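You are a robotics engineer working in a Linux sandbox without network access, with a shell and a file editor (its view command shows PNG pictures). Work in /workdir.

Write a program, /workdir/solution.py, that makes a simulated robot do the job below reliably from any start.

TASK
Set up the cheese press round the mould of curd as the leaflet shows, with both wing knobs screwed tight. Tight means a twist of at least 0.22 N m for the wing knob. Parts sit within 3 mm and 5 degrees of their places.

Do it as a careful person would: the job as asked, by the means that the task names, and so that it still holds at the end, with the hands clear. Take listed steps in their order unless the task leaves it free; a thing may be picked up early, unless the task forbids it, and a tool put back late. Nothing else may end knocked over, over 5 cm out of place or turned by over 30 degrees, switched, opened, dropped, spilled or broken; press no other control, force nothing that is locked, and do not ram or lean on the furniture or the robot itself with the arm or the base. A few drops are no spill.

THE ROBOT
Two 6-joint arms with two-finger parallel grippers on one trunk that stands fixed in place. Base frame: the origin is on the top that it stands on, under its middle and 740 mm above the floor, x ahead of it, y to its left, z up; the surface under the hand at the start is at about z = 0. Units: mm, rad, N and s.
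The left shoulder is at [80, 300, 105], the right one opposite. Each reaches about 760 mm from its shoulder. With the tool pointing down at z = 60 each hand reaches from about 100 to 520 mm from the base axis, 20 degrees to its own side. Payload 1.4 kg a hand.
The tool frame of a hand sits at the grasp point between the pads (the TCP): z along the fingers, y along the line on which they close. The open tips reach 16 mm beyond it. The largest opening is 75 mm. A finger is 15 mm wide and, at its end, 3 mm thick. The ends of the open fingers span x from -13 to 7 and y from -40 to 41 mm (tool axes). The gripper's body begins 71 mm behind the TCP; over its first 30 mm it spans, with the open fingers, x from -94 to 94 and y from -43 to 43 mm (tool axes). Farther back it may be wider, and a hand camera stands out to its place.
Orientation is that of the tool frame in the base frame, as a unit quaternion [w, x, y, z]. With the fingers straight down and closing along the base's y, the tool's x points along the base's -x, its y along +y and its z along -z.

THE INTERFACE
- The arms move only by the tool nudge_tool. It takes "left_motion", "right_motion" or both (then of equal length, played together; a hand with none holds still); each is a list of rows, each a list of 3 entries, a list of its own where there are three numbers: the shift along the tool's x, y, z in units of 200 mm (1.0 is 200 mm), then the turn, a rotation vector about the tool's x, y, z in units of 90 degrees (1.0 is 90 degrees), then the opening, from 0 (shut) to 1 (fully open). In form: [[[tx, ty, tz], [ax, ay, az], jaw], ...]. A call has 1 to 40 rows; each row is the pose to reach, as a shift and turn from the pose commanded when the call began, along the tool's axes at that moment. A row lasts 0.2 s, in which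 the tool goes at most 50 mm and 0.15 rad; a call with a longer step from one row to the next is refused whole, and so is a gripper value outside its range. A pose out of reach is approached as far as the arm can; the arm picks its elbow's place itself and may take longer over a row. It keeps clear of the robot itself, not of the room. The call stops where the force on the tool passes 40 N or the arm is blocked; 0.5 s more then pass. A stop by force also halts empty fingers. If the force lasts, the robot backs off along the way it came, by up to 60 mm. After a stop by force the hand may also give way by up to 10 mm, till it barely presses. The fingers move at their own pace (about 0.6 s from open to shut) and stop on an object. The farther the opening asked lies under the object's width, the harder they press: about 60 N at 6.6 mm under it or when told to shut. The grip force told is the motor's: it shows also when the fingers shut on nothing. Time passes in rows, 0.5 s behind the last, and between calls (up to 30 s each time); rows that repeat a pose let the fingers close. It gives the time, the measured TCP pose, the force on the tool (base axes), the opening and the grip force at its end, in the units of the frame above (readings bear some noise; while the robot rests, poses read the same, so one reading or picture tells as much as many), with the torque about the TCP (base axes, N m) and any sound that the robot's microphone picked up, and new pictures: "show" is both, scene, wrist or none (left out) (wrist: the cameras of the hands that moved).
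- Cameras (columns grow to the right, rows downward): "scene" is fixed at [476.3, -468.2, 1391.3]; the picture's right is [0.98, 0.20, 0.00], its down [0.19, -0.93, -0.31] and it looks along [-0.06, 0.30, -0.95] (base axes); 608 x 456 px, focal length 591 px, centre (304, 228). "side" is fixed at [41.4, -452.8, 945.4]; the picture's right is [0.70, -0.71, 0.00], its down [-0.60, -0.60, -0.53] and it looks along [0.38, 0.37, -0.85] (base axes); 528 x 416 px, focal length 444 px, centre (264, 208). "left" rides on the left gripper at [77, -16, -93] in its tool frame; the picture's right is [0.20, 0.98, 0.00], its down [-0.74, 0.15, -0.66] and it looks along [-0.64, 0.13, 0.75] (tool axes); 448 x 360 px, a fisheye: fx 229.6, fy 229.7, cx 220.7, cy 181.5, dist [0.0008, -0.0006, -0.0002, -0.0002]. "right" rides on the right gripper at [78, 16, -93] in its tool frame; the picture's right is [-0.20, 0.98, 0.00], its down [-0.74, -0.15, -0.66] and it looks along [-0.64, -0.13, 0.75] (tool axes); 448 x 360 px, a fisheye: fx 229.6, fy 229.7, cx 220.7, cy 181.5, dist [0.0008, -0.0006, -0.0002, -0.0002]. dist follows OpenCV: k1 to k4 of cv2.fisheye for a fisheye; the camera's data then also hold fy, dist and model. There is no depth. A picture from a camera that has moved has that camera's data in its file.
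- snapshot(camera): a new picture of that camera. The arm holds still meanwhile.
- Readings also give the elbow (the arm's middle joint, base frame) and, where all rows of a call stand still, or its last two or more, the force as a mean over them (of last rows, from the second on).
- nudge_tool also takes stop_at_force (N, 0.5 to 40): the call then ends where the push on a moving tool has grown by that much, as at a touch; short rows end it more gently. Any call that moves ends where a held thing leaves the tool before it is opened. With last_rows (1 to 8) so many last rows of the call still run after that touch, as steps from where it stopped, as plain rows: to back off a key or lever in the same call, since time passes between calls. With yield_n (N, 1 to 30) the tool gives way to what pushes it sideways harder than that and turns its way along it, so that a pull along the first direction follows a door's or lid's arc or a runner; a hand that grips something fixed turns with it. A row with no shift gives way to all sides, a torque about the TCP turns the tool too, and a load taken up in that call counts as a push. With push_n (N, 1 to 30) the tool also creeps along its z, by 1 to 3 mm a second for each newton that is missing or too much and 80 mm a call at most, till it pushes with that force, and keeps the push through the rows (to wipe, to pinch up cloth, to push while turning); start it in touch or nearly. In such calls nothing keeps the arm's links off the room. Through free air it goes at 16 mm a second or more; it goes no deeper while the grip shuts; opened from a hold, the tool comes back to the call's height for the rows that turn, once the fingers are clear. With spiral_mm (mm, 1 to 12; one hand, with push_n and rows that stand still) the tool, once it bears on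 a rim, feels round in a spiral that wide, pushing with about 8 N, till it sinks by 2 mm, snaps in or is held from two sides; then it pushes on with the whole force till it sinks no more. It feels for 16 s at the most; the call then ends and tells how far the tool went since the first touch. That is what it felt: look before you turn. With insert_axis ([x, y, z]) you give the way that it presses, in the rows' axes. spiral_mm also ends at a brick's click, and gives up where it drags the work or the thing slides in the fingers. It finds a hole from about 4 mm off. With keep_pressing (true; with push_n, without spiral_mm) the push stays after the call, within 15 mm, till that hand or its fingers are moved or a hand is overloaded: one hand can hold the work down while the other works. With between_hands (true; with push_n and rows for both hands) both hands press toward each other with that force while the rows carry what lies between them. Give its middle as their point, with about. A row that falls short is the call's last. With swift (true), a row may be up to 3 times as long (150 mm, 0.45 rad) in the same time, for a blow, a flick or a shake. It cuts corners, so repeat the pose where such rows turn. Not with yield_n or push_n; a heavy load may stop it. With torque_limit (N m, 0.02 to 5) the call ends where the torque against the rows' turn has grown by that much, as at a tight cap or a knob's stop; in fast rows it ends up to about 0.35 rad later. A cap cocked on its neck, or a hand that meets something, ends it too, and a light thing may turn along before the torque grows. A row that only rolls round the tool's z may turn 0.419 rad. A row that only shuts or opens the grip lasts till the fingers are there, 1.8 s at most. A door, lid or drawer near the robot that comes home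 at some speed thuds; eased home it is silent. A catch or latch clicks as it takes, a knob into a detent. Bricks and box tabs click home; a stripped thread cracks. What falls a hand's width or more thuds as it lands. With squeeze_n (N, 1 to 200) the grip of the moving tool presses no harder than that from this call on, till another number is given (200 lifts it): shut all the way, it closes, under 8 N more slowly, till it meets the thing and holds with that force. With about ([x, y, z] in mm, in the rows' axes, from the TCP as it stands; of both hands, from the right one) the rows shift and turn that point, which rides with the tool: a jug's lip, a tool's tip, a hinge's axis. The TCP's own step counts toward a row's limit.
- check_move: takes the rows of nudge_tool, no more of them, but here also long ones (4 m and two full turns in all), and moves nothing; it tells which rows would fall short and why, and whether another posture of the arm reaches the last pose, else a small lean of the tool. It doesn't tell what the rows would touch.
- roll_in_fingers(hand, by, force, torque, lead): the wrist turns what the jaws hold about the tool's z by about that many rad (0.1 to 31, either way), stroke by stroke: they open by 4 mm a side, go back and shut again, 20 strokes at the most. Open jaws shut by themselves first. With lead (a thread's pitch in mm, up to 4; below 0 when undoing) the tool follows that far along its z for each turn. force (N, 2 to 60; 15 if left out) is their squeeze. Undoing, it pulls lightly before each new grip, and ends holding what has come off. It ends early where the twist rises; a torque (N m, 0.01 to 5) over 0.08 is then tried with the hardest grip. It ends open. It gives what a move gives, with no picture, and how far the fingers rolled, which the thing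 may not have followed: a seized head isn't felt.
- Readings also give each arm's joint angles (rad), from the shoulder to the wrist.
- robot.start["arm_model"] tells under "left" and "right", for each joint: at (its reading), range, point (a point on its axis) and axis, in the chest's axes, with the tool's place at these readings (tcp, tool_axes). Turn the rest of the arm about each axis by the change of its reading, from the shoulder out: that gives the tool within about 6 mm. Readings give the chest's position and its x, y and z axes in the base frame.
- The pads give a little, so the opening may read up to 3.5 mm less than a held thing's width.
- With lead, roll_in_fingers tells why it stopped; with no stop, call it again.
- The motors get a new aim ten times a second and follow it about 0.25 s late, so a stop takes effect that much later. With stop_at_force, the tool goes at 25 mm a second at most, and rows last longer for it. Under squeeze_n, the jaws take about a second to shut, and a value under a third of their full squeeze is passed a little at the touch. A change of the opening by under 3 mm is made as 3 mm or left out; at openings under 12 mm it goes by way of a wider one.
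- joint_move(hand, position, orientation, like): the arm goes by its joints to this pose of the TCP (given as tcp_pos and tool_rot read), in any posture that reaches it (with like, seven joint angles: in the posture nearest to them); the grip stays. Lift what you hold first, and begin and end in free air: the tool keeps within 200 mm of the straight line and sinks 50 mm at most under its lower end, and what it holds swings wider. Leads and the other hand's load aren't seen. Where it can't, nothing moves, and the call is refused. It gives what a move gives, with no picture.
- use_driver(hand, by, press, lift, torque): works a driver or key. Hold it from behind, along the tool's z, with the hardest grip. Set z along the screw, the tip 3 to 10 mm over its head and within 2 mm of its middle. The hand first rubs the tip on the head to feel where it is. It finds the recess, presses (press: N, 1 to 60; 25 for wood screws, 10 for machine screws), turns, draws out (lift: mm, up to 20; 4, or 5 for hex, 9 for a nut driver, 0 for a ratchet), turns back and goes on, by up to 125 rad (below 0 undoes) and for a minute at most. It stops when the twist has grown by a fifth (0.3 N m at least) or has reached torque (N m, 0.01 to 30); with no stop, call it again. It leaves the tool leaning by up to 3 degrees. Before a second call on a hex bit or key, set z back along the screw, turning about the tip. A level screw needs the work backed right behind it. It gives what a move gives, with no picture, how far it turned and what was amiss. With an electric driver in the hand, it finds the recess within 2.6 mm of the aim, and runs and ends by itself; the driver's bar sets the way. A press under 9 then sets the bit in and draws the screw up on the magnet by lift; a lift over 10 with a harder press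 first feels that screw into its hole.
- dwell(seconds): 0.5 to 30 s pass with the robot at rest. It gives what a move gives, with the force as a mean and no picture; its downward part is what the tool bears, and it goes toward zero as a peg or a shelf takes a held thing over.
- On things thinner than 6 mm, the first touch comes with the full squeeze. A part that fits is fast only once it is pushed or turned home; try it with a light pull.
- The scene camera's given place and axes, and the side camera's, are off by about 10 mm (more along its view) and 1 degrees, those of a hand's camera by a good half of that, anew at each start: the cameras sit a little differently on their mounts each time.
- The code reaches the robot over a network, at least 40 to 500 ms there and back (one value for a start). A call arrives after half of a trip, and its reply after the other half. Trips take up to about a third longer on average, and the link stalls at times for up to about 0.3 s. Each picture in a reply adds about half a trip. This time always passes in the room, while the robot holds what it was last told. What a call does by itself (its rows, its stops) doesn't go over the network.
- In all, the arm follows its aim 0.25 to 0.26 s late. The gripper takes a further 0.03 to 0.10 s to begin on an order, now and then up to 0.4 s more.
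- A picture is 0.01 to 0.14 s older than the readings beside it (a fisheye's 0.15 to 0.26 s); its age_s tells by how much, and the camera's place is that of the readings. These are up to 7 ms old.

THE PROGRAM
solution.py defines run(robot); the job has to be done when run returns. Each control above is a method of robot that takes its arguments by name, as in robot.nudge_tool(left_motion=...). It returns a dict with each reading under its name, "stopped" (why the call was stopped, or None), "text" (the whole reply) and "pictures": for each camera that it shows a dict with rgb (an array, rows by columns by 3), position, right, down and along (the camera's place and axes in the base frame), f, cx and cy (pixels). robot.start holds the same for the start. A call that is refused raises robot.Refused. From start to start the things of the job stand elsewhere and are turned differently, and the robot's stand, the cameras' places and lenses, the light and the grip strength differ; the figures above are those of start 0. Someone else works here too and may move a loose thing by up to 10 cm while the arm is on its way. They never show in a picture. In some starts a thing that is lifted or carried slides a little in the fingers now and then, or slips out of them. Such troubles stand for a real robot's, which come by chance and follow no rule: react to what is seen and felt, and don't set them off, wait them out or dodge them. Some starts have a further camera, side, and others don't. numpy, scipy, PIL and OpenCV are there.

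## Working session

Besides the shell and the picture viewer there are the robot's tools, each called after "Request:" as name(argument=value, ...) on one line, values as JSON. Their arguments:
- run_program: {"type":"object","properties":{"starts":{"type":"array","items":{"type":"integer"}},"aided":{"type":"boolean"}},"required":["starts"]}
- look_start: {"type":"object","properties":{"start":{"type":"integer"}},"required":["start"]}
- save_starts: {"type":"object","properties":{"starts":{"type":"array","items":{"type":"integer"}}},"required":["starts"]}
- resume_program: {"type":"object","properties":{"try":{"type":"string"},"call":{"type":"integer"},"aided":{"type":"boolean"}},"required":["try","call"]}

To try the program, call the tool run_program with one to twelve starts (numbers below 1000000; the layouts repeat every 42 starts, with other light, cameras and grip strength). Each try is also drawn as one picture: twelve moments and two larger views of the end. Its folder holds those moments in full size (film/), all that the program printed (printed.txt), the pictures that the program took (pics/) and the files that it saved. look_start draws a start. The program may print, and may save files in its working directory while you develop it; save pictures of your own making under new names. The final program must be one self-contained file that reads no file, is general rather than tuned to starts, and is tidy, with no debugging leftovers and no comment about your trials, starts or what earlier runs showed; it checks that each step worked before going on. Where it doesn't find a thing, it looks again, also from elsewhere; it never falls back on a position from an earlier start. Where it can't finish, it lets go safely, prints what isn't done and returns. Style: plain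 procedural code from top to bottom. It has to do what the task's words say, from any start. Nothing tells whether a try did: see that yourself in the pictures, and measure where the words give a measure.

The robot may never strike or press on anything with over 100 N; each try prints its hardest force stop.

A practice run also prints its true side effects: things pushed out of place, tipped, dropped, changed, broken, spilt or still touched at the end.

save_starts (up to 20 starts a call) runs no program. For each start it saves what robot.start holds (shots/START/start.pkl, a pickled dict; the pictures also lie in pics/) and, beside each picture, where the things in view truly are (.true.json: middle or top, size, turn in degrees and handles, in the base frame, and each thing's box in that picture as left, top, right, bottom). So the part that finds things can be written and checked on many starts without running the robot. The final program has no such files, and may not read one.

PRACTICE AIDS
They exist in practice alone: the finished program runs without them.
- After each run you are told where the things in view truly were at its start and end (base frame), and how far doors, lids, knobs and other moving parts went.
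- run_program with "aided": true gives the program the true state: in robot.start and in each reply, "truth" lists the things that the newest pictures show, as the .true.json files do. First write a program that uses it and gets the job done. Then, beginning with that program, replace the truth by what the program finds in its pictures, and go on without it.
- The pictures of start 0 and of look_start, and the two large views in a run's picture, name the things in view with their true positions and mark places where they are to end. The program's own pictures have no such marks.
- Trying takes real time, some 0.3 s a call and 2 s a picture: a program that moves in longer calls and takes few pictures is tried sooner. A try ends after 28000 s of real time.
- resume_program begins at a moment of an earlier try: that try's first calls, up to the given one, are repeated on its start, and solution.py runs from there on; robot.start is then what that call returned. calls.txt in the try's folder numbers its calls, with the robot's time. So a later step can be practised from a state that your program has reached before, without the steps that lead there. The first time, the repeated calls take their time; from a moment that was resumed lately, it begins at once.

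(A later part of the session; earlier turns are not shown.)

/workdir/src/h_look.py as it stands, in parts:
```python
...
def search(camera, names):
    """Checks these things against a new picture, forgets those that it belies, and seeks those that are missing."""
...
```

View /workdir/v/a.png

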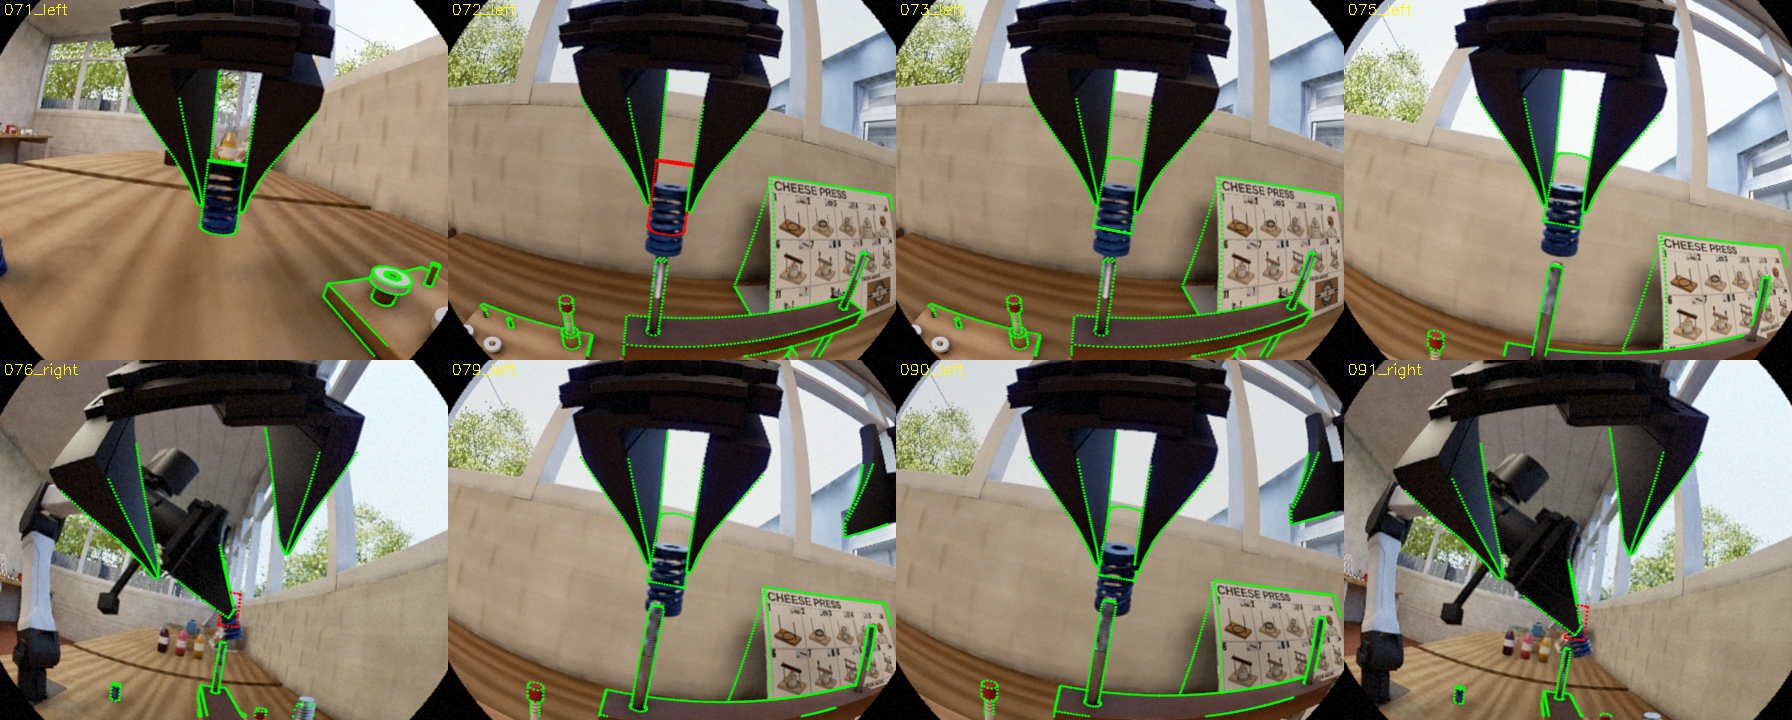

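```bash
cd /workdir && cat t65.py; cat > t76.py <<'E'
import glob,re,collections
import numpy as np
R=collections.defaultdict(list)
for f in sorted(glob.glob('runs/05[1-8]*/log.txt')):
    cur=None; last=None
    for l in open(f,errors='replace'):
        m=re.search(r'\] place (\w+)',l)
        if m: cur=m[1]
        m=re.search(r'\[(\d+) .*belief - truth \[(.*)\]',l)
        if m: last=(np.array(m[2].split(),float),m[1])
        if '] sunk' in l and last: R[cur].append((last[0],f.split('/')[1],last[1])); last=None
for k,v in R.items():
    a=np.array([x[0] for x in v]); print(k,len(v),'med z',np.median(a[:,2]),[(x[1][:3]+'_'+x[1][9:],x[2],x[0].astype(int).tolist()) for x in v if abs(x[0][2]-np.median(a[:,2]))>4.5 or np.hypot(*x[0][:2])>5.5 and k!='dish'])
E
./py t76.py | cut -c1-900
```

```text
from dev import *
run=sys.argv[1]; name=sys.argv[3]; a,b=map(int,sys.argv[2].split('-'))
for i in range(a,b+1):
    f=glob.glob(f'runs/{run}/dbg/{i:03d}_*.pkl')[0]; v,d=load_look(f); fr=frames[name]
    ts=[t for t in d['truth'] if KIND[t['name']]==kind_of(name)]; ts.sort(key=lambda t:norm(np.array(t['centre'])-middle_of(name)))
    b_=[t for t in d['truth'] if KIND[t['name']]=='base']
    cov=belief.cov[np.ix_(fr.block[:3],fr.block[:3])]; R=fr.T[:3,:3]
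    print(os.path.basename(f),fr.parent,'in hand',fr.T[:3,3].round(1),'axis',fr.T[:3,2].round(2),'sd',np.sqrt(np.diag(R@cov@R.T)).round(1),'mine',middle_of(name).round(1),'true',ts[0]['centre'] if ts else None, ts[0]['tilt'] if ts else None,'base',world('base')[:3,3].round(1),b_[0]['centre'] if b_ else None,'cam',frames['right camera'].T[:3,3].round(1))
dish 51 med z -1.0 [('051_95', '27', [3, 3, 4]), ('053_103', '28', [1, -1, 6]), ('053_108', '60', [1, 0, -6]), ('058_135', '35', [-3, -1, 5])]
mould 47 med z -2.0 [('053_110', '97', [3, -2, 5]), ('058_131', '63', [0, 3, 3])]
follower 46 med z -1.0 [('051_97', '130', [-1, 1, -7]), ('053_107', '154', [1, 0, -6]), ('058_123', '112', [2, -1, 4])]
block 46 med z -2.0 [('051_9', '146', [2, 2, 3]), ('053_9', '144', [3, -1, 3]), ('054_126', '245', [-2, 2, -7]), ('054_133', '136', [1, -1, 3]), ('058_90', '465', [1, 0, 3])]
wooden_bar 59 med z 1.0 [('051_22', '236', [-2, -2, -4]), ('051_87', '244', [-1, 0, -5]), ('053_109', '202', [-1, 2, 7]), ('058_102', '342', [0, -2, -5]), ('058_132', '399', [5, -1, 6]), ('058_174', '268', [1, -2, -4]), ('058_86', '177', [-1, 1, 7])]
spring 97 med z 0.0 [('051_124', '250', [1, 0, 6]), ('051_87', '333', [-2, 6, -5]), ('051_94', '260', [2, -1, -5]), ('053_107', '356', [2, 0, 5]), ('053_124', '283', [-3, 2, 6]), ('054_126', '385', [2, 0, -5]), ('054_158', '264', [-2, 2, -5]), ('058_121', '320', [-1, 0, -5]), ('058_123', '320', [0, 1, -6]), ('058_131', '259', [-4, 1, 16]), ('058_131', '291', [-4, 0, 20]), ('058_131', '323', [-2, -2, 34]), ('058_131', '355', [1, -1, 40])]
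metal_bar 45 med z 1.0 [('051_124', '319', [0, -2, -5]), ('053_108', '398', [2, 1, 7]), ('054_126', '419', [2, 0, -5]), ('054_130', '402', [0, 0, -6])]
washer 95 med z -1.0 [('051_124', '482', [-4, 2, 9]), ('053_107', '491', [-5, 3, 5]), ('053_107', '512', [-6, 3, 5]), ('053_107', '529', [-4, 1, 7]), ('053_107', '545', [-3, 0, 7]), ('053_117', '428', [-5, -4, 2]), ('053_117', '461', [-5, -3, -4]), ('053_117', '480', [-6, -4, 3]), ('053_9', '457', [3, 2, 5]), ('054_126', '487', [-5, 0, -6]), ('054_147', '449', [-2, 2, -6]), ('058_129', '420', [-1, 1, 8]), ('058_129', '454', [-1, 1, -6]), ('058_132', '549', [3, 1, 5]), ('058_174', '420', [-4, 4, -7]), ('058_174', '457', [3, -5, 1]), ('058_86', '388', [-4, 5, 6])]
knob 92 med z 0.0 [('051_97', '956', [3, 1, 5]), ('053_103', '522', [1, 0, 5]), ('054_107', '572', [8, 0, -2]), ('054_107', '604', [6, 0, 1]), ('054_107', '656', [5, 2, -5]), ('058_121', '623', [4, -3, -5]), ('058_121', '651', [5, -4, -3]), ('058_121', '679', [7, -4, -2]), ('058_121', '707', [5, -3, -7]), ('058_86', '868', [1, 0, 5])]
pin 39 med z -2.0 [('051_22', '1071', [1, 4, -8]), ('051_96', '1243', [-1, 1, 3]), ('053_110', '528', [2, -1, 3]), ('054_162', '519', [2, 0, 3]), ('058_121', '837', [-1, -2, -7]), ('058_133', '561', [-1, 0, 3])]
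```

```bash
cd /workdir && sed -n 1,325p src/d_vision.py
```

```text
# ---------------------------------------------------------------- what is where: frames and their uncertainty

frames = {}
belief = Record(cov=np.zeros((0, 0)))


def new_block(sigmas):
    """Makes room in the filter for further unknowns and returns their indices."""
    n, k = len(belief.cov), len(sigmas)
    cov = np.zeros((n + k, n + k))
    cov[:n, :n], cov[n:, n:] = belief.cov, np.diag(np.square(sigmas))
    belief.cov = cov
    return np.arange(n, n + k)


def reset_block(block, cov):
    belief.cov[block, :], belief.cov[:, block] = 0, 0
    belief.cov[np.ix_(block, block)] = cov


def spread(T, sideways, height, lean, yaw):
    """Covariance, in the axes of the pose T, of errors along and about the room's axes."""
    R = np.kron(np.eye(2), T[:3, :3])
    return R.T @ np.diag(np.square([sideways, sideways, height, lean, lean, yaw]) + 1e-12) @ R


def world(name):
    return np.eye(4) if name is None else world(frames[name].parent) @ frames[name].T


def put(name, T, sigmas, parent=None, kind=None):
    """Declares a frame to be at the pose T in the room, fixed to a parent, with these errors (see spread)."""
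    if name not in frames:
        frames[name] = Record(block=new_block(np.zeros(6)), arm=None, witnesses=set())
    frame = frames[name]
    frame.kind, frame.parent, frame.T = kind, parent, inv(world(parent)) @ T
    reset_block(frame.block, spread(T, *sigmas))


def loosen(name, *sigmas):
    block = frames[name].block
    belief.cov[np.ix_(block, block)] += spread(world(name), *sigmas)


def chain(name):
    return [] if name is None else [name] + chain(frames[name].parent)


def nudge_frames(step):
    for name, frame in frames.items():
        if frame.arm is not None:
            frame.arm.errors = frame.arm.errors + step[frame.block]
            locate_hand(name)
        elif len(frame.block) and step[frame.block].any():
            frame.T = frame.T @ pose(rot(step[frame.block[3:]]), step[frame.block[:3]])


def remember():
    return belief.cov.copy(), {name: (f.T, f.arm and f.arm.errors) for name, f in frames.items()}


def restore(memory):
    belief.cov = memory[0].copy()
    for name, (T, errors) in memory[1].items():
        frames[name].T = T
        if errors is not None:
            frames[name].arm.errors = errors


# ---------------------------------------------------------------- pictures and model edges

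SPILL, SPILL_DOUBT = 0.3, 0.3


def make_view(camera, picture):
    """A picture with its colour gradients: one channel of brightness, two of hue."""
    rgb = cv2.GaussianBlur(picture["rgb"].astype(np.float32), (0, 0), 0.7)
    level = rgb.mean(2, keepdims=True) + 20
    grey = cv2.GaussianBlur(level, (0, 0), 4.0)[..., None]
    hue = cv2.GaussianBlur((rgb + 20) / level, (0, 0), 2.0)
    gradients = []
    for dx, dy in ((1, 0), (0, 1)):
        g = cv2.Scharr(rgb, cv2.CV_32F, dx, dy, scale=1 / 32) / grey
        light = g.mean(2, keepdims=True)
        tint = g - light * hue
        gradients.append(np.dstack([light, 1.3 * (tint[..., 0] - tint[..., 2]), 2.0 * tint[..., 1]]))
    gx, gy = gradients
    tensor = np.dstack([(gx * gx).sum(2), (gx * gy).sum(2), (gy * gy).sum(2)])
    return Record(camera=camera, rgb=rgb, tensor=tensor, maps=None, plan=None, fisheye=picture.get("model") == "fisheye",
                  f=picture["f"], centre=np.array([picture["cx"], picture["cy"]]) - 0.5, size=np.array(rgb.shape[1::-1]))


def project(view, points):
    """Pixels of points given in the camera's axes."""
    if view.fisheye:
        off = np.maximum(np.hypot(points[..., 0], points[..., 1]), 1e-9)
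        return view.centre + points[..., :2] * (view.f * np.arctan2(off, points[..., 2]) / off)[..., None]
    return view.centre + points[..., :2] * (view.f / np.maximum(points[..., 2], 1e-3))[..., None]


def in_picture(view, pixels, border=3):
    inside = ((pixels > border) & (pixels < view.size - 1 - border)).all(-1)
    return inside & (norm(pixels - view.centre) < 236 - border) if view.fisheye else inside


def hidden(eye, points, skip=(), hands=SIDE):
    """Which points of the room are hidden from the eye by the things and the arms."""
    covered = np.zeros(len(points), bool)
    ray, length = unit(points - eye), norm(points - eye)
    for name, frame in frames.items():
        if frame.kind is None or name in skip:
            continue
        shape, back = MODELS[frame.kind], inv(world(name))
        centre = apply(inv(back), shape.middle) - eye
        near = np.flatnonzero(~covered & (norm(centre - ray * np.clip(ray @ centre, 0, length)[:, None]) < shape.radius))
        for solid in shape.solids if len(near) else ():
            covered[near] |= length_inside(solid, apply(back, eye), apply(back, points[near])) > 0.6
    return covered | hidden_by_links(eye, ray, length, hands)


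def model_edges(kind, eye, focal, spacing):
    """Edge points, directions and weights of a model seen from an eye in its own axes, about `spacing` pixels apart."""
    shape = MODELS[kind]
    per_sample = EDGE_STEP * focal / max(norm(shape.middle - eye) - 0.4 * shape.radius, 40)
    edges = shape.edges[::max(1, int(round(spacing / per_sample)))]
    centre, direction, radius = edges[:, :3], edges[:, 3:6], edges[:, 6:7]
    to_eye = eye - centre
    to_eye -= direction * (to_eye * direction).sum(1, keepdims=True)
    sine = np.minimum(np.abs(radius) / np.maximum(norm(to_eye), 1e-6)[:, None], 1)
    points = centre + radius * np.sqrt(1 - sine ** 2) * np.cross(direction, unit(to_eye)) + np.abs(radius) * sine * unit(to_eye)
    return points, direction, edges[:, 7]


def outline(view, name, spacing=2.5):
    """The edge points of a thing that the view should show."""
    T, camera = world(name), world(view.camera)
    points, directions, weights = model_edges(frames[name].kind, apply(inv(T), camera[:3, 3]), view.f, spacing)
    local = apply(inv(camera) @ T, points)
    keep = in_picture(view, project(view, local))
    keep[keep] = ~hidden(camera[:3, 3], apply(T, points[keep]))
    return Record(view=view, name=name, points=points[keep], directions=directions[keep], weights=weights[keep])


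def linearise(edges):
    """Pixels and normals of an outline, and how its pixels move with each unknown of the filter."""
    view, T = edges.view, world(edges.name)
    back = inv(world(view.camera))
    points = apply(T, edges.points)
    local = apply(back, points)
    pixels = project(view, local)
    slope = np.stack([(project(view, local + 0.01 * axis) - pixels) / 0.01 for axis in back[:3, :3].T], -1)
    tangent = np.einsum("nij,nj->ni", slope, edges.directions @ T[:3, :3].T)
    normals = unit(tangent)[:, ::-1] * [1, -1]
    jacobian = np.zeros((len(points), 2, len(belief.cov)))
    carriers, viewers = chain(edges.name), chain(view.camera)
    for name in set(carriers) ^ set(viewers):
        frame, F = frames[name], world(name)
        if len(frame.block):
            along = slope @ F[:3, :3]
            twist = np.concatenate([along, np.cross(apply(inv(F), points)[:, None], along)], -1)
            jacobian[:, :, frame.block] = (1 if name in carriers else -1) * (twist if frame.arm is None else twist @ frame.arm.gain)
    facing = np.minimum(1, 1.5 * norm(tangent) / norm(slope.reshape(-1, 6)) * np.sqrt(2))
    return pixels, normals, jacobian, edges.weights * facing


def edge_strength(tensor, nx, ny):
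    """Contrast across the normal (nx, ny), lessened where the picture's edge runs another way."""
    across = np.maximum(tensor[..., 0] * nx * nx + 2 * tensor[..., 1] * nx * ny + tensor[..., 2] * ny * ny, 0)
    return np.sqrt(across) * (across / (tensor[..., 0] + tensor[..., 2] + 1e-5)) ** 2


def trust(strength):
    return strength ** 2 / (strength ** 2 + 0.06 ** 2)


def nearest_edges(view, pixels, normals, reach):
    """For each pixel the offset along its normal to the likeliest edge of the picture, and the trust in that edge."""
    offsets = np.arange(-np.ceil(2.5 * reach) - 1, np.ceil(2.5 * reach) + 1.1, 0.5)
    at = (pixels[:, None] + offsets[:, None] * normals[:, None]).astype(np.float32)
    s = edge_strength(cv2.remap(view.tensor, at[..., 0], at[..., 1], cv2.INTER_CUBIC), normals[:, :1], normals[:, 1:])
    before, mid, after = s[:, :-4], s[:, 2:-2], s[:, 4:]
    peak = (mid >= s[:, 1:-3]) & (mid > s[:, 3:-1])
    where = offsets[2:-2] + np.clip(0.5 * (before - after) / np.minimum(before - 2 * mid + after, -1e-9), -0.5, 0.5)
    best = (peak * trust(mid) * mid ** 0.5 * np.exp(-0.5 * (where / reach) ** 2)).argmax(1)
    rows = np.arange(len(pixels))
    return where[rows, best], (peak * trust(mid))[rows, best]


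def glare(view, pixels, normals):
    """The contrast across edges, from -1 to 1. Light spills over an edge, which is seen shifted toward its dark side."""
    at = (pixels[:, None] + normals[:, None] * [[-2], [2]]).astype(np.float32)
    behind, ahead = cv2.remap(view.rgb, at[..., 0], at[..., 1], cv2.INTER_LINEAR).mean(2).T + 10
    return (behind - ahead) / (behind + ahead)


def agreement(edges):
    """The share of an outline that lies on edges of the picture."""
    if len(edges.points) < 6:
        return 0.0
    pixels, normals, _, weights = linearise(edges)
    offset, found = nearest_edges(edges.view, pixels, normals, 1.0)
    return float(weights @ (found * np.exp(-0.5 * (offset / 0.9) ** 2)) / weights.sum())


def refine(outlines, start=None, reaches=(2.5, 2.0, 1.5, 1.0, 0.8, 0.8)):
    """One iterated Kalman update, which pulls the outlines onto the edges of their pictures."""
    outlines = [edges for edges in outlines if len(edges.points) >= 6]
    if not outlines:
        return
    n = len(belief.cov)
    total = np.zeros(n) if start is None else start.copy()
    nudge_frames(total)
    for reach in reaches:
        information, pull = np.zeros((n, n)), np.zeros(n)
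        for edges in outlines:
            pixels, normals, jacobian, weights = linearise(edges)
            offset, found = nearest_edges(edges.view, pixels, normals, reach)
            spill = glare(edges.view, pixels + offset[:, None] * normals, normals)
            offset = offset - SPILL * spill
            used = np.flatnonzero(jacobian.any((0, 1)))
            rows = np.einsum("ni,nij->nj", normals, jacobian[:, :, used])
            weights = weights * found / (1 + (offset / reach) ** 2) ** 2
            weights *= 1 / (0.6 ** 2 * (1 + weights.sum() / 60))
            weighted = rows.T * weights - np.outer(rows.T @ (weights * spill), weights * spill) / (weights @ spill ** 2 + SPILL_DOUBT ** -2)
            edges.spill = SPILL + (weights * spill) @ offset / (weights @ spill ** 2 + SPILL_DOUBT ** -2), (weights @ spill ** 2) ** -0.5  #D
            information[np.ix_(used, used)] += weighted @ rows
            pull[used] += weighted @ (offset + rows @ total[used])
        cov = np.linalg.solve(np.eye(n) + belief.cov @ information, belief.cov)
        step = cov @ pull - total
        nudge_frames(step)
        total += step
    belief.cov = (cov + cov.T) / 2


def edge_maps(view):
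    """Trust in an edge near each pixel, for eight directions, less what any place thereabouts would score."""
    if view.maps is None:
        maps = []
        for a in np.arange(8) * np.pi / 8:
            m = cv2.GaussianBlur(cv2.dilate(trust(edge_strength(view.tensor, np.cos(a), np.sin(a))).astype(np.float32), np.ones((2, 2))), (0, 0), 1.0)
            maps.append(m - 0.7 * cv2.blur(m, (25, 25)))
        view.maps = np.pad(np.array(maps), ((0, 0), (1, 1), (1, 1)))
    return view.maps


def map_values(view, pixels, normals):
    direction = np.round(np.arctan2(normals[..., 1], normals[..., 0]) * 8 / np.pi).astype(int) % 8
    x, y = (np.clip(pixels[..., k] + 2, 0, view.size[k] + 1).astype(int) for k in (0, 1))
    return edge_maps(view)[direction, y, x]


def map_scores(view, pixels, normals, weights):
    """Mean edge score of outlines given as pixels of shape (..., n, 2)."""
    return map_values(view, pixels, normals) @ weights / weights.sum()


def first_guesses(outlines, count=4):
    """Steps of the filter that bring the outlines of one view near its edges, from a search along the main uncertainties."""
    view = outlines[0].view
    pixels, normals, jacobian, weights = (np.concatenate(part) for part in zip(*map(linearise, outlines)))
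    used = np.flatnonzero(jacobian.any((0, 1)))
    if not len(used):
        return [None]
    pick = np.unique(np.linspace(0, len(pixels) - 1, 160).astype(int))
    pixels, normals, jacobian, weights = pixels[pick], normals[pick], jacobian[pick][:, :, used], weights[pick]
    values, vectors = np.linalg.eigh(belief.cov[np.ix_(used, used)])
    root = vectors * np.sqrt(np.maximum(values, 0))
    across = np.einsum("ni,nij->nj", normals, jacobian) @ root
    sizes, modes = np.linalg.svd(across / np.sqrt(len(pixels)), full_matrices=False)[1:]
    if sizes[0] < 0.8:
        return [None]
    sizes, modes = sizes[:6], modes[:6][sizes[:6] > 0.3]
    sizes = sizes[:len(modes)]
    motion = np.moveaxis(jacobian @ (root @ modes.T), -1, 0).reshape(len(modes), -1).astype(np.float32)

    def rate(z):
        moved = pixels.astype(np.float32) + (z.astype(np.float32) @ motion).reshape(len(z), -1, 2)
        return map_scores(view, moved, normals, weights) - 0.004 * (z ** 2).sum(1)

    step = 1.3
    while np.prod(2 * np.floor(3 * sizes[:3] / step) + 1) > 30000:
        step *= 1.1
    axes = [np.arange(-int(3 * s / step), int(3 * s / step) + 1) * step / s if k < 3 else [0.0] for k, s in enumerate(sizes)]
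    grid = np.stack(np.meshgrid(*axes, indexing="ij"), -1).reshape(-1, len(sizes))
    scores = np.concatenate([rate(part) for part in np.array_split(grid, len(grid) // 3000 + 1)])
    found, random = [], np.random.default_rng(0)
    for _ in range(3 * count):
        z = grid[scores.argmax()]
        scores[norm((grid - z) * sizes) < 2.2 * step] = -9
        for scale in (2.0, 1.5, 1.0, 0.7, 0.5):
            trials = z + np.vstack([0 * z, random.normal(size=(100, len(z))) * np.minimum(scale / sizes, 0.5 * scale)])
            rates = rate(trials)
            z = trials[rates.argmax()]
        found.append((rates.max(), z))
    found.sort(key=lambda item: -item[0])
    gain = belief.cov[:, used] @ (vectors / np.sqrt(np.maximum(values, 1e-14)) * (values > 1e-14)) @ modes.T
    kept = []
    for score, z in found:
        if score > 0.7 * found[0][0] - 0.02 and all(norm((z - other) * sizes) > 1.5 for other in kept):
            kept.append(z)
    return [gain @ z for z in kept[:count]]


def match(view, names, least=0.0):
    """Fits these things to a view and returns how well they agree with it; a fit worse than `least` is undone."""
    before, best = remember(), (least, None)
    outlines = [edges for edges in (outline(view, name) for name in names) if len(edges.points) >= 6]
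    if not outlines:
        return 0.0
    for guess in first_guesses(outlines):
        if guess is not None:
            nudge_frames(guess)
            outlines = [outline(view, edges.name) for edges in outlines]
            restore(before)
        refine(outlines, guess)
        score = np.average([agreement(edges) for edges in outlines], weights=[np.sqrt(len(e.points) + 1e-9) for e in outlines])
        if score > best[0]:
            best = score, remember()
        restore(before)
    if best[1] is None:
        return 0.0
    restore(best[1])
    return best[0]
```

```bash
cd /workdir && ls && wc -l src/*.py && cat half.txt 2>/dev/null; ls runs | tail -15
```

```text
D.json
__pycache__
barcol.pkl
build.py
ck.py
col.pkl
dev.py
dv.py
e.py
e1.py
exp1.py
fit1.pkl
fit1.py
fit1b.pkl
fit2.py
fit3.py
fit4.pkl
fit4.py
fit5.pkl
fit5.py
fr.py
fr2.py
half.txt
hand.npy
kin0.py
lg
mon.txt
mont.py
mv.py
o0.txt
o1.txt
old
p1.txt
p2.txt
pics
plantest.py
py
resume.txt
rp.py
runs
setd.py
shotcams.pkl
shots
show.py
solution.py
src
src_ctx10
src_ctx11
src_ctx12
src_ctx13
src_ctx14
src_ctx7
src_ctx8
src_ctx9
stack.py
start0
sub.py
summ.py
t1.py
t10.py
t11.py
t12.py
t13.py
t14.py
t15.py
t16.py
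t17.py
t18.py
t19.py
t2.py
t20.py
t21.py
t22.py
t23.py
t24.py
t25.py
t26.py
t27.py
t28.py
t29.py
t3.py
t30.py
t31.py
t32.py
t33.py
t34.py
t35.py
t36.py
t37.py
t38.py
t39.py
t4.pkl
t4.py
t40.py
t41.py
t42.py
t43.py
t44.py
t45.py
t46.py
t47.py
t5.py
t50.py
t51.py
t52.py
t53.py
t54.py
t55.py
t56.py
t57.py
t58.py
t59.py
t6.py
t60.py
t61.py
t62.py
t63.py
t64.py
t65.py
t66.py
t67.py
t7.py
t70.py
t71.py
t72.py
t73.py
t74.py
t75.py
t76.py
t8.py
t9.py
topview.py
tr.py
truth.py
up.py
v
zoom.py
   173 src/a_math.py
   100 src/b_shapes.py
    57 src/c_models.py
   325 src/d_vision.py
   198 src/e_hand.py
   280 src/f_motion.py
   263 src/g_rest.py
   380 src/h_look.py
   235 src/i_grasp.py
   481 src/j_steps.py
   326 src/k_knobs.py
     4 src/x_dev.py
   159 src/y_run.py
   128 src/z_dev.py
  3109 total
055_start90
056_start90
057_start90
058_start102
058_start121
058_start123
058_start125
058_start129
058_start131
058_start132
058_start133
058_start135
058_start174
058_start86
058_start90
```

```bash
cd /workdir && cat src/h_look.py
```

```text
# ---------------------------------------------------------------- looking

SEEN = 0.3


def take_view(camera):
    picture = link.robot.snapshot(camera=camera)["pictures"][camera]
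    if camera + " camera" not in frames:
        left, _, right = np.linalg.svd(np.array([picture["right"], picture["down"], picture["along"]]).T)
        put(camera + " camera", pose(left @ right, picture["position"]), (12, 20, 1.2 * DEG, 1.2 * DEG))
    view = make_view(camera + " camera", picture)
    view.witness = (camera, link.reply["clock"]) if camera in SIDE else camera
    view.picture = picture  #D
    return view


def doubt(name):
    """The standard error of a thing's own place."""
    block = frames[name].block
    return np.sqrt(belief.cov[block[:3], block[:3]].max())


def shaken(name, mm):
    """Allows for a thing having shifted by about that much on what it stands on."""
    shape = MODELS[frames[name].kind]
    upright = abs(world(name)[2, 2]) > 0.9
    loosen(name, mm, 0.1 * mm, 0.0, 0.0 if frames[name].kind in ROUND and upright else min(mm / shape.radius, 0.2))


def rest_at(name, T, mm, parent=None, height=0.3, lean=0.2 * DEG):
    """Takes a thing to stand at the pose T, give or take so many mm."""
    put(name, T, (0, height, lean, 0), parent, kind_of(name))
    shaken(name, mm)


def slid(name, mm):
    """Allows for a held thing having slid between the pads, mostly up or down, and swivelled."""
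    frame = frames[name]
    swivel = min(mm * 1.2 * DEG, 8 * DEG)
    back = inv(frame.T)
    shifts = back[:3, :3] @ np.column_stack([np.diag([0.3, 0.2, 0.3]), world(frame.parent)[2, :3] * [1, 0, 1]]) * mm
    turn = np.vstack([np.cross(back[:3, 3], back[:3, :3].T).T, back[:3, :3]])
    ways = np.hstack([np.vstack([shifts, np.zeros((3, 4))]), turn * [0.4 * swivel, swivel, 0.4 * swivel]])
    if frame.kind in ROUND:
        ways[5] = 0
    belief.cov[np.ix_(frame.block, frame.block)] += ways @ ways.T


def shown(view, name):
    """Whether enough of a thing is in the view to judge it."""
    shape = MODELS[frames[name].kind]
    size = shape.radius * view.f / norm(middle_of(name) - world(view.camera)[:3, 3])
    return size > 5 and len(outline(view, name).points) > max(12, 1.0 * min(size, 60))


def match_among(view, name, guesses):
    """Fits a thing from the likeliest of several poses, of which the first is favoured, and keeps the best fit."""
    frame, rated = frames[name], []
    for k, T in enumerate(guesses):
        frame.T = inv(world(frame.parent)) @ T
        edges = outline(view, name, 1.5)
        if len(edges.points) >= 6:
            pixels, normals, _, weights = linearise(edges)
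            rated.append((map_scores(view, pixels, normals, weights) + (k == 0), k))
    frame.T = inv(world(frame.parent)) @ guesses[0]
    before, best = remember(), (0.0, remember())
    for _, k in sorted(rated, reverse=True)[:5]:
        frame.T = inv(world(frame.parent)) @ guesses[k]
        best = max(best, (match(view, [name]) + 0.04 * (k == 0), remember()), key=lambda item: item[0])
        restore(before)
    restore(best[1])


def match_together(view, names):
    """Fits a view to these things, leaving out those that don't agree with it, and returns the others."""
    before = remember()
    match(view, names)
    good = [name for name in names if agreement(outline(view, name)) >= SEEN]
    if len(good) < len(names):
        restore(before)
        match(view, good)
    return good


def line_up(view, camera, names):
    """Fits a view to the things in it; if many don't agree, tries again, allowing for a larger error of the camera."""
    before = remember()
    good = match_together(view, names)
    if len(good) < 0.7 * len(names):
        first = remember()
        restore(before)
        if camera in SIDE:
            lose_posture(camera, 5)
        else:
            loosen(view.camera, 8, 12, 0.8 * DEG, 0.8 * DEG)
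        again = match_together(view, names)
        note("  lined up anew", len(good), len(again), "of", len(names))  #D
        if len(again) > max(len(good), 1) or ("base" in again and "base" not in good):
            return again
        restore(first)
    return good


def look(camera, *wanted, guesses=None):
    """Takes a picture and corrects the filter by it. Returns how well each thing that should show agrees with it.
    `guesses` are poses that the first wanted thing may have, the likeliest first."""
    view = link.view = take_view(camera)
    unsure = wanted[0] if guesses is not None else None
    if unsure:
        guesses = inv(world(frames[unsure].parent)) @ guesses
    eye = world(view.camera)[:3, 3]
    for name in things():
        shaken(name, 0.1)
    if camera in SIDE and arms[camera].gap > 30 and not arms[camera].held and doubt(view.camera) > 0.35:
        match(view, fingers(camera), SEEN)
    held = [arm.held for arm in arms.values() if arm.held]
    if camera in SIDE and arms[camera].held:
        match(view, [arms[camera].held], SEEN)
    around = sorted(things(), key=lambda name: norm(middle_of(name) - eye) - 2 * MODELS[frames[name].kind].radius)
    around = [name for name in around if name != "leaflet" and shown(view, name)]
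    around = [name for k, name in enumerate(around) if k < 9 or name in wanted]
    around = [name for name in around if name != unsure]
    known = line_up(view, camera, [name for name in around if doubt(name) < 1.6] or around)
    for name in around:
        if name not in known or doubt(name) > 1:
            match(view, [name], SEEN + 0.05)
    if unsure:
        match_among(view, unsure, world(frames[unsure].parent) @ guesses)
        around.append(unsure)
    for hand in SIDE:
        if hand != camera and norm(world(hand)[:3, 3] - eye) < 420:
            part = arms[hand].held
            plain = part and kind_of(part) != "knob" and len(outline(view, part).points) > 35
            match(view, fingers(hand) + ([part] if plain else []), SEEN)
    found = {name: agreement(outline(view, name)) for name in around + [name for name in held if shown(view, name)]}
    trace_view(view, found, wanted)  #D
    return found


def sight(hand, name):
    """Looks at a thing where it should be; a part that isn't seen well there may be perched askew."""
    seen = look(hand, name).get(name, 0)
    if seen < 0.45 and name != "base" and not frames[name].parent:
        corners, middle = apply(world(name), MODELS[kind_of(name)].corners), middle_of(name)
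        leans = [pose(rot(axis * angle * DEG), middle) @ shift(*-middle) for angle in (0, 10, 20, 30) for axis in turns(8 if angle else 1)[:, :3, 0]]
        loosen(name, 2, 1.5, 3 * DEG, 0)
        guesses = [shift(0, 0, corners[:, 2].min() - apply(lean, corners)[:, 2].min()) @ lean for lean in leans]
        seen = look(hand, name, guesses=guesses @ world(name))[name]
    if seen < SEEN:
        raise Setback(f"the {name} isn't where it was")


def see_held(hand, mm):
    """Looks how a part sits in the fingers, where it may have slid by some mm; one that isn't seen well may have swivelled far."""
    name = arms[hand].held
    slid(name, mm)
    if look(hand, name).get(name, 1) < 0.45:
        slid(name, 3)
        swivels = [pose(ry(angle * DEG), (0, 0, 10)) @ shift(0, 0, -10) for angle in sorted(range(-42, 43, 7), key=abs)]
        look(hand, name, guesses=world(hand) @ swivels @ frames[name].T)


def see_from_above(name):
    """Fits a held bar to the scene camera's picture, which shows best how it has swivelled in the fingers."""
    look("scene")
    slid(name, 1.5)
    if shown(link.view, name):
        match(link.view, [name], 1.5 * SEEN)
    note("from above", round(agreement(outline(link.view, name)), 2), shown(link.view, name))  #D


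PARKED = {hand: pose(rz(65 * DEG * side), arm_foot(hand)) @ pose(ry(-27 * DEG) @ DOWN, (250, 0, 250)) for hand, side in SIDE.items()}


def park(hand):
    if way_length(world(hand), PARKED[hand]) > 40:
        travel(hand, PARKED[hand])


def room_beside(hand, qs, other_poses):
    """The clearance of these joint readings, with the other tool where it is and at each of the given poses."""
    other, balls = arms[OTHER[hand]], carried_balls(hand, 75)
    room, now = clearance(hand, qs, balls, limit=60), other.q
    for T in other_poses:
        other.q = joints_for(OTHER[hand], T)
        locate_hand(OTHER[hand])
        room = np.minimum(room, clearance(hand, qs, balls[:1], things(), limit=60))
    other.q = now
    locate_hand(OTHER[hand])
    return room


def viewpoints(hand, points, distance, steepness, across=None, other_poses=()):
    """Tool poses from which the hand's camera sees the points, the best first: near to the given distance and
    steepness, and if possible square to the direction `across`."""
    random, n, target = np.random.default_rng(2), 4000, np.mean(points, 0)
    bearing = heading(target - arm_foot(hand)) + random.uniform(-1.7, 1.7, n)
    steep, far = np.clip(steepness + random.normal(size=n) * 0.3, 0.1, 1.5), distance * np.exp(random.uniform(-0.1, 0.8, n))
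    ray = np.column_stack([np.cos(bearing) * np.cos(steep), np.sin(bearing) * np.cos(steep), -np.sin(steep)])
    angles = np.column_stack([bearing + np.pi / 2, np.pi / 2 + steep, random.normal(size=n) * 0.6, -random.uniform(15, 27, n) * DEG])
    R = Rotation.from_euler("ZXZ", angles[:, :3]).as_matrix() @ Rotation.from_euler("x", angles[:, 3:]).as_matrix()
    T = np.tile(np.eye(4), (n, 1, 1))
    T[:, :3, :3], T[:, :3, 3] = R, target - ray * far[:, None]
    T = T @ inv(frames[hand + " camera"].T)
    qs = joints_for(hand, T)
    cost = 2 * np.log(far / distance) + (steep - steepness) ** 2 + 0.15 * angles[:, 2] ** 2
    if across is not None:
        cost += 2.5 * (np.cos(bearing - heading(across))) ** 2
    order = np.argsort(cost)
    reachable, best = order[((joint_room(qs) > 0.12) & (T[:, 2, 3] > 70) & (np.abs(T[:, 2, 1]) < 0.85))[order]], []
    for first in range(0, len(reachable), 150):
        batch = reachable[first:first + 150]
        best += list(batch[room_beside(hand, qs[batch], other_poses) > 32][:40])
        if len(best) > 12:
            break
    own = [hand] + fingers(hand)
    for k in best:
        cost[k] += 4 * hidden(target - ray[k] * far[k], np.array(points), own, [OTHER[hand]]).mean()
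    return [T[k] for k in sorted(best, key=lambda k: cost[k])]


def go_and_see(hand, points, distance, steepness, across=None, other_poses=()):
    """Takes the hand to where its camera sees the points; tells whether there is such a place."""
    for T in viewpoints(hand, points, distance, steepness, across, other_poses)[:3]:
        try:
            travel(hand, T, 75)
            return True
        except Setback:
            continue
    return False


def go_to_see(points, distance, steepness, across=None):
    """Takes the handier hand to where its camera sees the points and returns it, or None if neither gets there."""
    for hand in sorted(SIDE, key=lambda hand: norm(np.mean(points, 0) - arm_foot(hand))):
        park(OTHER[hand])
        if go_and_see(hand, points, distance, steepness, across):
            return hand
    return None


# ---------------------------------------------------------------- searching

PATROL = np.array([(x, y, 0.0) for x in (380, 200, 560) for y in (0, 250, -250, 480, -480)])


def find_leaflet(view):
    """Fits the leaflet by itself, as its few long edges could mislead the filter, and keeps the best fit of all views.
    It is also sought by its foot alone, as a picture may cut off the rest."""
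    def encloses_nothing():
        middles = [middle_of(name) for name in things() if len(frames[name].witnesses) > 1 and name != "leaflet"] + [-UP]
        return solid_distance(MODELS["leaflet"].solids[0], apply(inv(world("leaflet")), np.array(middles))).min() > -3

    fits = [(link.leaflet_fit * encloses_nothing(), world("leaflet"), frames["leaflet"].parent)]
    for _, _, T in sightings(view, "leaflet")[:6] + sightings(view, "leaflet", 130)[:5]:
        rating = try_pose(view, "leaflet", T) * (0.5 + 0.5 * colour_fit(view, "leaflet")[1]) * encloses_nothing()
        fits.append((rating, world("leaflet"), None if view.fisheye else view.camera))
    link.leaflet_fit, T, parent = max(fits, key=lambda fit: fit[0])
    put("leaflet", T, (0, 0, 0, 0), parent, "leaflet" if link.leaflet_fit > 0.15 else None)


def find_rest(view):
    """Seeks the bars' rest, which they mostly hide, to either side under the metal bar."""
    bar, fits = world("metal_bar"), []
    for side in (-33, 33):
        put("rest", pose(rz(heading(bar[:3, 0])), (*bar[:2, 3], 0)) @ shift(0, side, 0), (2, 0.3, 0, 1 * DEG), None, "rest")
        before = remember()
        fits.append((match(view, ["rest"]), world("rest")))
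        restore(before)
    fit, T = max(fits, key=lambda item: item[0])
    note("rest", [round(f, 2) for f, _ in fits])  #D
    if fit > 0.45:
        rest_at("rest", T, 3)
    else:
        forget("rest")


def turn_board():
    """The board looks much the same from both ends; the sides on which the pin and the washers stand tell which is which."""
    places = {name: apply(inv(world("board")), middle_of(name)) for name in things() if kind_of(name) in ("pin", "washer")}
    if sum(y if name == "pin" else -y for name, (x, y, _) in places.items() if abs(x) < 90 and abs(y) < 45) < -15:
        block, both = frames["board"].block, np.kron(np.eye(2), rz(np.pi))
        frames["board"].T = frames["board"].T @ pose(rz(np.pi))
        belief.cov[:, block] = belief.cov[:, block] @ both
        belief.cov[block, :] = both.T @ belief.cov[block, :]


def search(camera, names):
    """Checks these things against a new picture, forgets those that it belies, and seeks those that are missing."""
    seen = look(camera, *names)
    for name in set(names) & set(seen):
        colour, in_sight = colour_fit(link.view, name)
        ray, witnesses = apply(inv(world(link.view.camera)), middle_of(name)), frames[name].witnesses
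        fair = in_sight > 0.7 and (camera not in SIDE or (norm(ray) < 400 and angle_between(ray, UP) < 40 * DEG))
        if in_sight > 0.4 and seen[name] * colour > 0.9 * LIKELY.get(kind_of(name), 0.45):
            witnesses.add(link.view.witness)
        elif fair and seen[name] * colour < (0.28 if len(witnesses) < 2 else 0.12):
            note("  forgot", name, round(seen[name], 2), round(colour, 2), round(in_sight, 2))  #D
            forget(name)
    discover(link.view, [name for name in names if name not in things() and name != "leaflet"])
    if "leaflet" in names:
        find_leaflet(link.view)
    if "board" in names and "board" in things():
        turn_board()
    if "metal_bar" in names and "metal_bar" in things() and "rest" not in things() and shown(link.view, "metal_bar"):
        find_rest(link.view)
    note("search", camera, "unsure", [n for n in names if len(frames[n].witnesses) == 1], "missing", [n for n in names if n not in things()]); trace_view(link.view, {}, ())  #D


def find(names):
    """Seeks things with every camera, then from close by, till each has been seen from two places."""
    for camera in link.cameras + list(SIDE):
        search(camera, names)
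    for hand in SIDE:
        park(hand)
    for camera in link.cameras:
        search(camera, names)
    visited = []
    for _ in range(len(names) + len(PATROL) + 3):
        known = things()
        places = [middle_of(name) for name in names if name in known and len(frames[name].witnesses) < 2 and name != "leaflet"]
        places += [middle_of(part) for stand, part in (("rest", "metal_bar"), ("board", "washer 1")) if part in names and part in known and stand not in known]
        if set(names) - set(known) - {"board"}:
            places += list(PATROL)
        places = [place for place in places if all(norm(place - other) > 50 for other in visited)]
        if not places:
            break
        visited.append(places[0])
        hand = go_to_see(places[:1], 250, 1.2)
        if hand:
            search(hand, names)


def find_press():
    """Looks from above whether the press still stands where it did, and follows it if it doesn't."""
    for camera in link.cameras:
        shaken("base", 3)
        if look(camera, "base").get("base", 1) < SEEN:
            now = world("base")
            guesses = [now] + [T @ turn for _, _, T in sightings(link.view, "base") for turn in turns(2)]
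            loosen("base", 12, 0, 0, 4 * DEG)
            look(camera, "base", guesses=np.array([T for T in guesses if way_length(now, T) < 300]))


def aim_spout(view, reach, slant=0.55):
    """Turns the dish by up to so many degrees, till its spout fits a view. Tells whether the view shows that well enough."""
    sides = SPOUT.edges[(SPOUT.edges[:, 1] < -62) & (np.abs(SPOUT.edges[:, 4]) > 0.9)]
    angles = np.arange(-reach, reach, 0.2) * DEG
    T = inv(world(view.camera)) @ world("dish") @ np.array([pose(rz(angle)) for angle in angles])
    pixels = project(view, carry(T, sides))
    normals = (project(view, carry(T, sides[:, :3] + sides[:, 3:6])) - pixels)[..., ::-1] * [1, -1]
    spots = project(view, carry(T, np.array([(x, y, 17.7) for y in (-68, -71, -74, -86) for x in (-6, -2, 2, 6)])))
    colour = cv2.remap(colour_map(view, "dish"), spots.astype(np.float32), None, cv2.INTER_LINEAR)
    colour = colour @ np.repeat([1, 1, 1, -2.5 if reach > 30 else -1], 4) / 12
    values = maximum_filter1d(map_values(view, pixels, normals), 5, axis=0)
    scores = np.sqrt(np.prod([np.maximum(values[:, sides[:, 0] * side > 0].mean(1), 0) for side in (-1, 1)], 0))
    best = (scores * (0.3 + colour)).argmax()
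    weights = np.maximum(scores - 0.8 * scores[best], 0) * (np.abs(angles - angles[best]) < 3 * DEG) + 1e-9
    askance = abs(unit(apply(T[best], SPOUT.middle)) @ T[best, :3, 0])
    view.spout = (scores[best], askance, weights @ angles / weights.sum() / DEG, colour[best]); note("spout", np.array(view.spout))  #D
    if scores[best] < 0.47 or colour[best] < 0.25 or askance > slant:
        return False
    frames["dish"].T = frames["dish"].T @ pose(rz(weights @ angles / weights.sum()))
    return True


def see_spout():
    """Looks down on the dish from close by, to learn which way its spout points; best of all, along the spout."""
    placed = frames["dish"].parent
    for steepness, slant in ((1.4, 0.55), (1.1, 0.55), (1.5, 0.7), (0.9, 0.9)):
        rim = apply(world("dish"), turns(8)[:, :3, 0] * 70 + 20 * UP)
        hand = go_to_see(rim, 260 - 50 * steepness, steepness, world("dish")[:3, 0] if placed else None)
        if hand:
            shaken("dish", 1)
            sight(hand, "dish")
            if (placed and aim_spout(link.view, 20, slant)) or aim_spout(link.view, 180, slant):
                return
    raise Setback("the dish's spout isn't seen")
```

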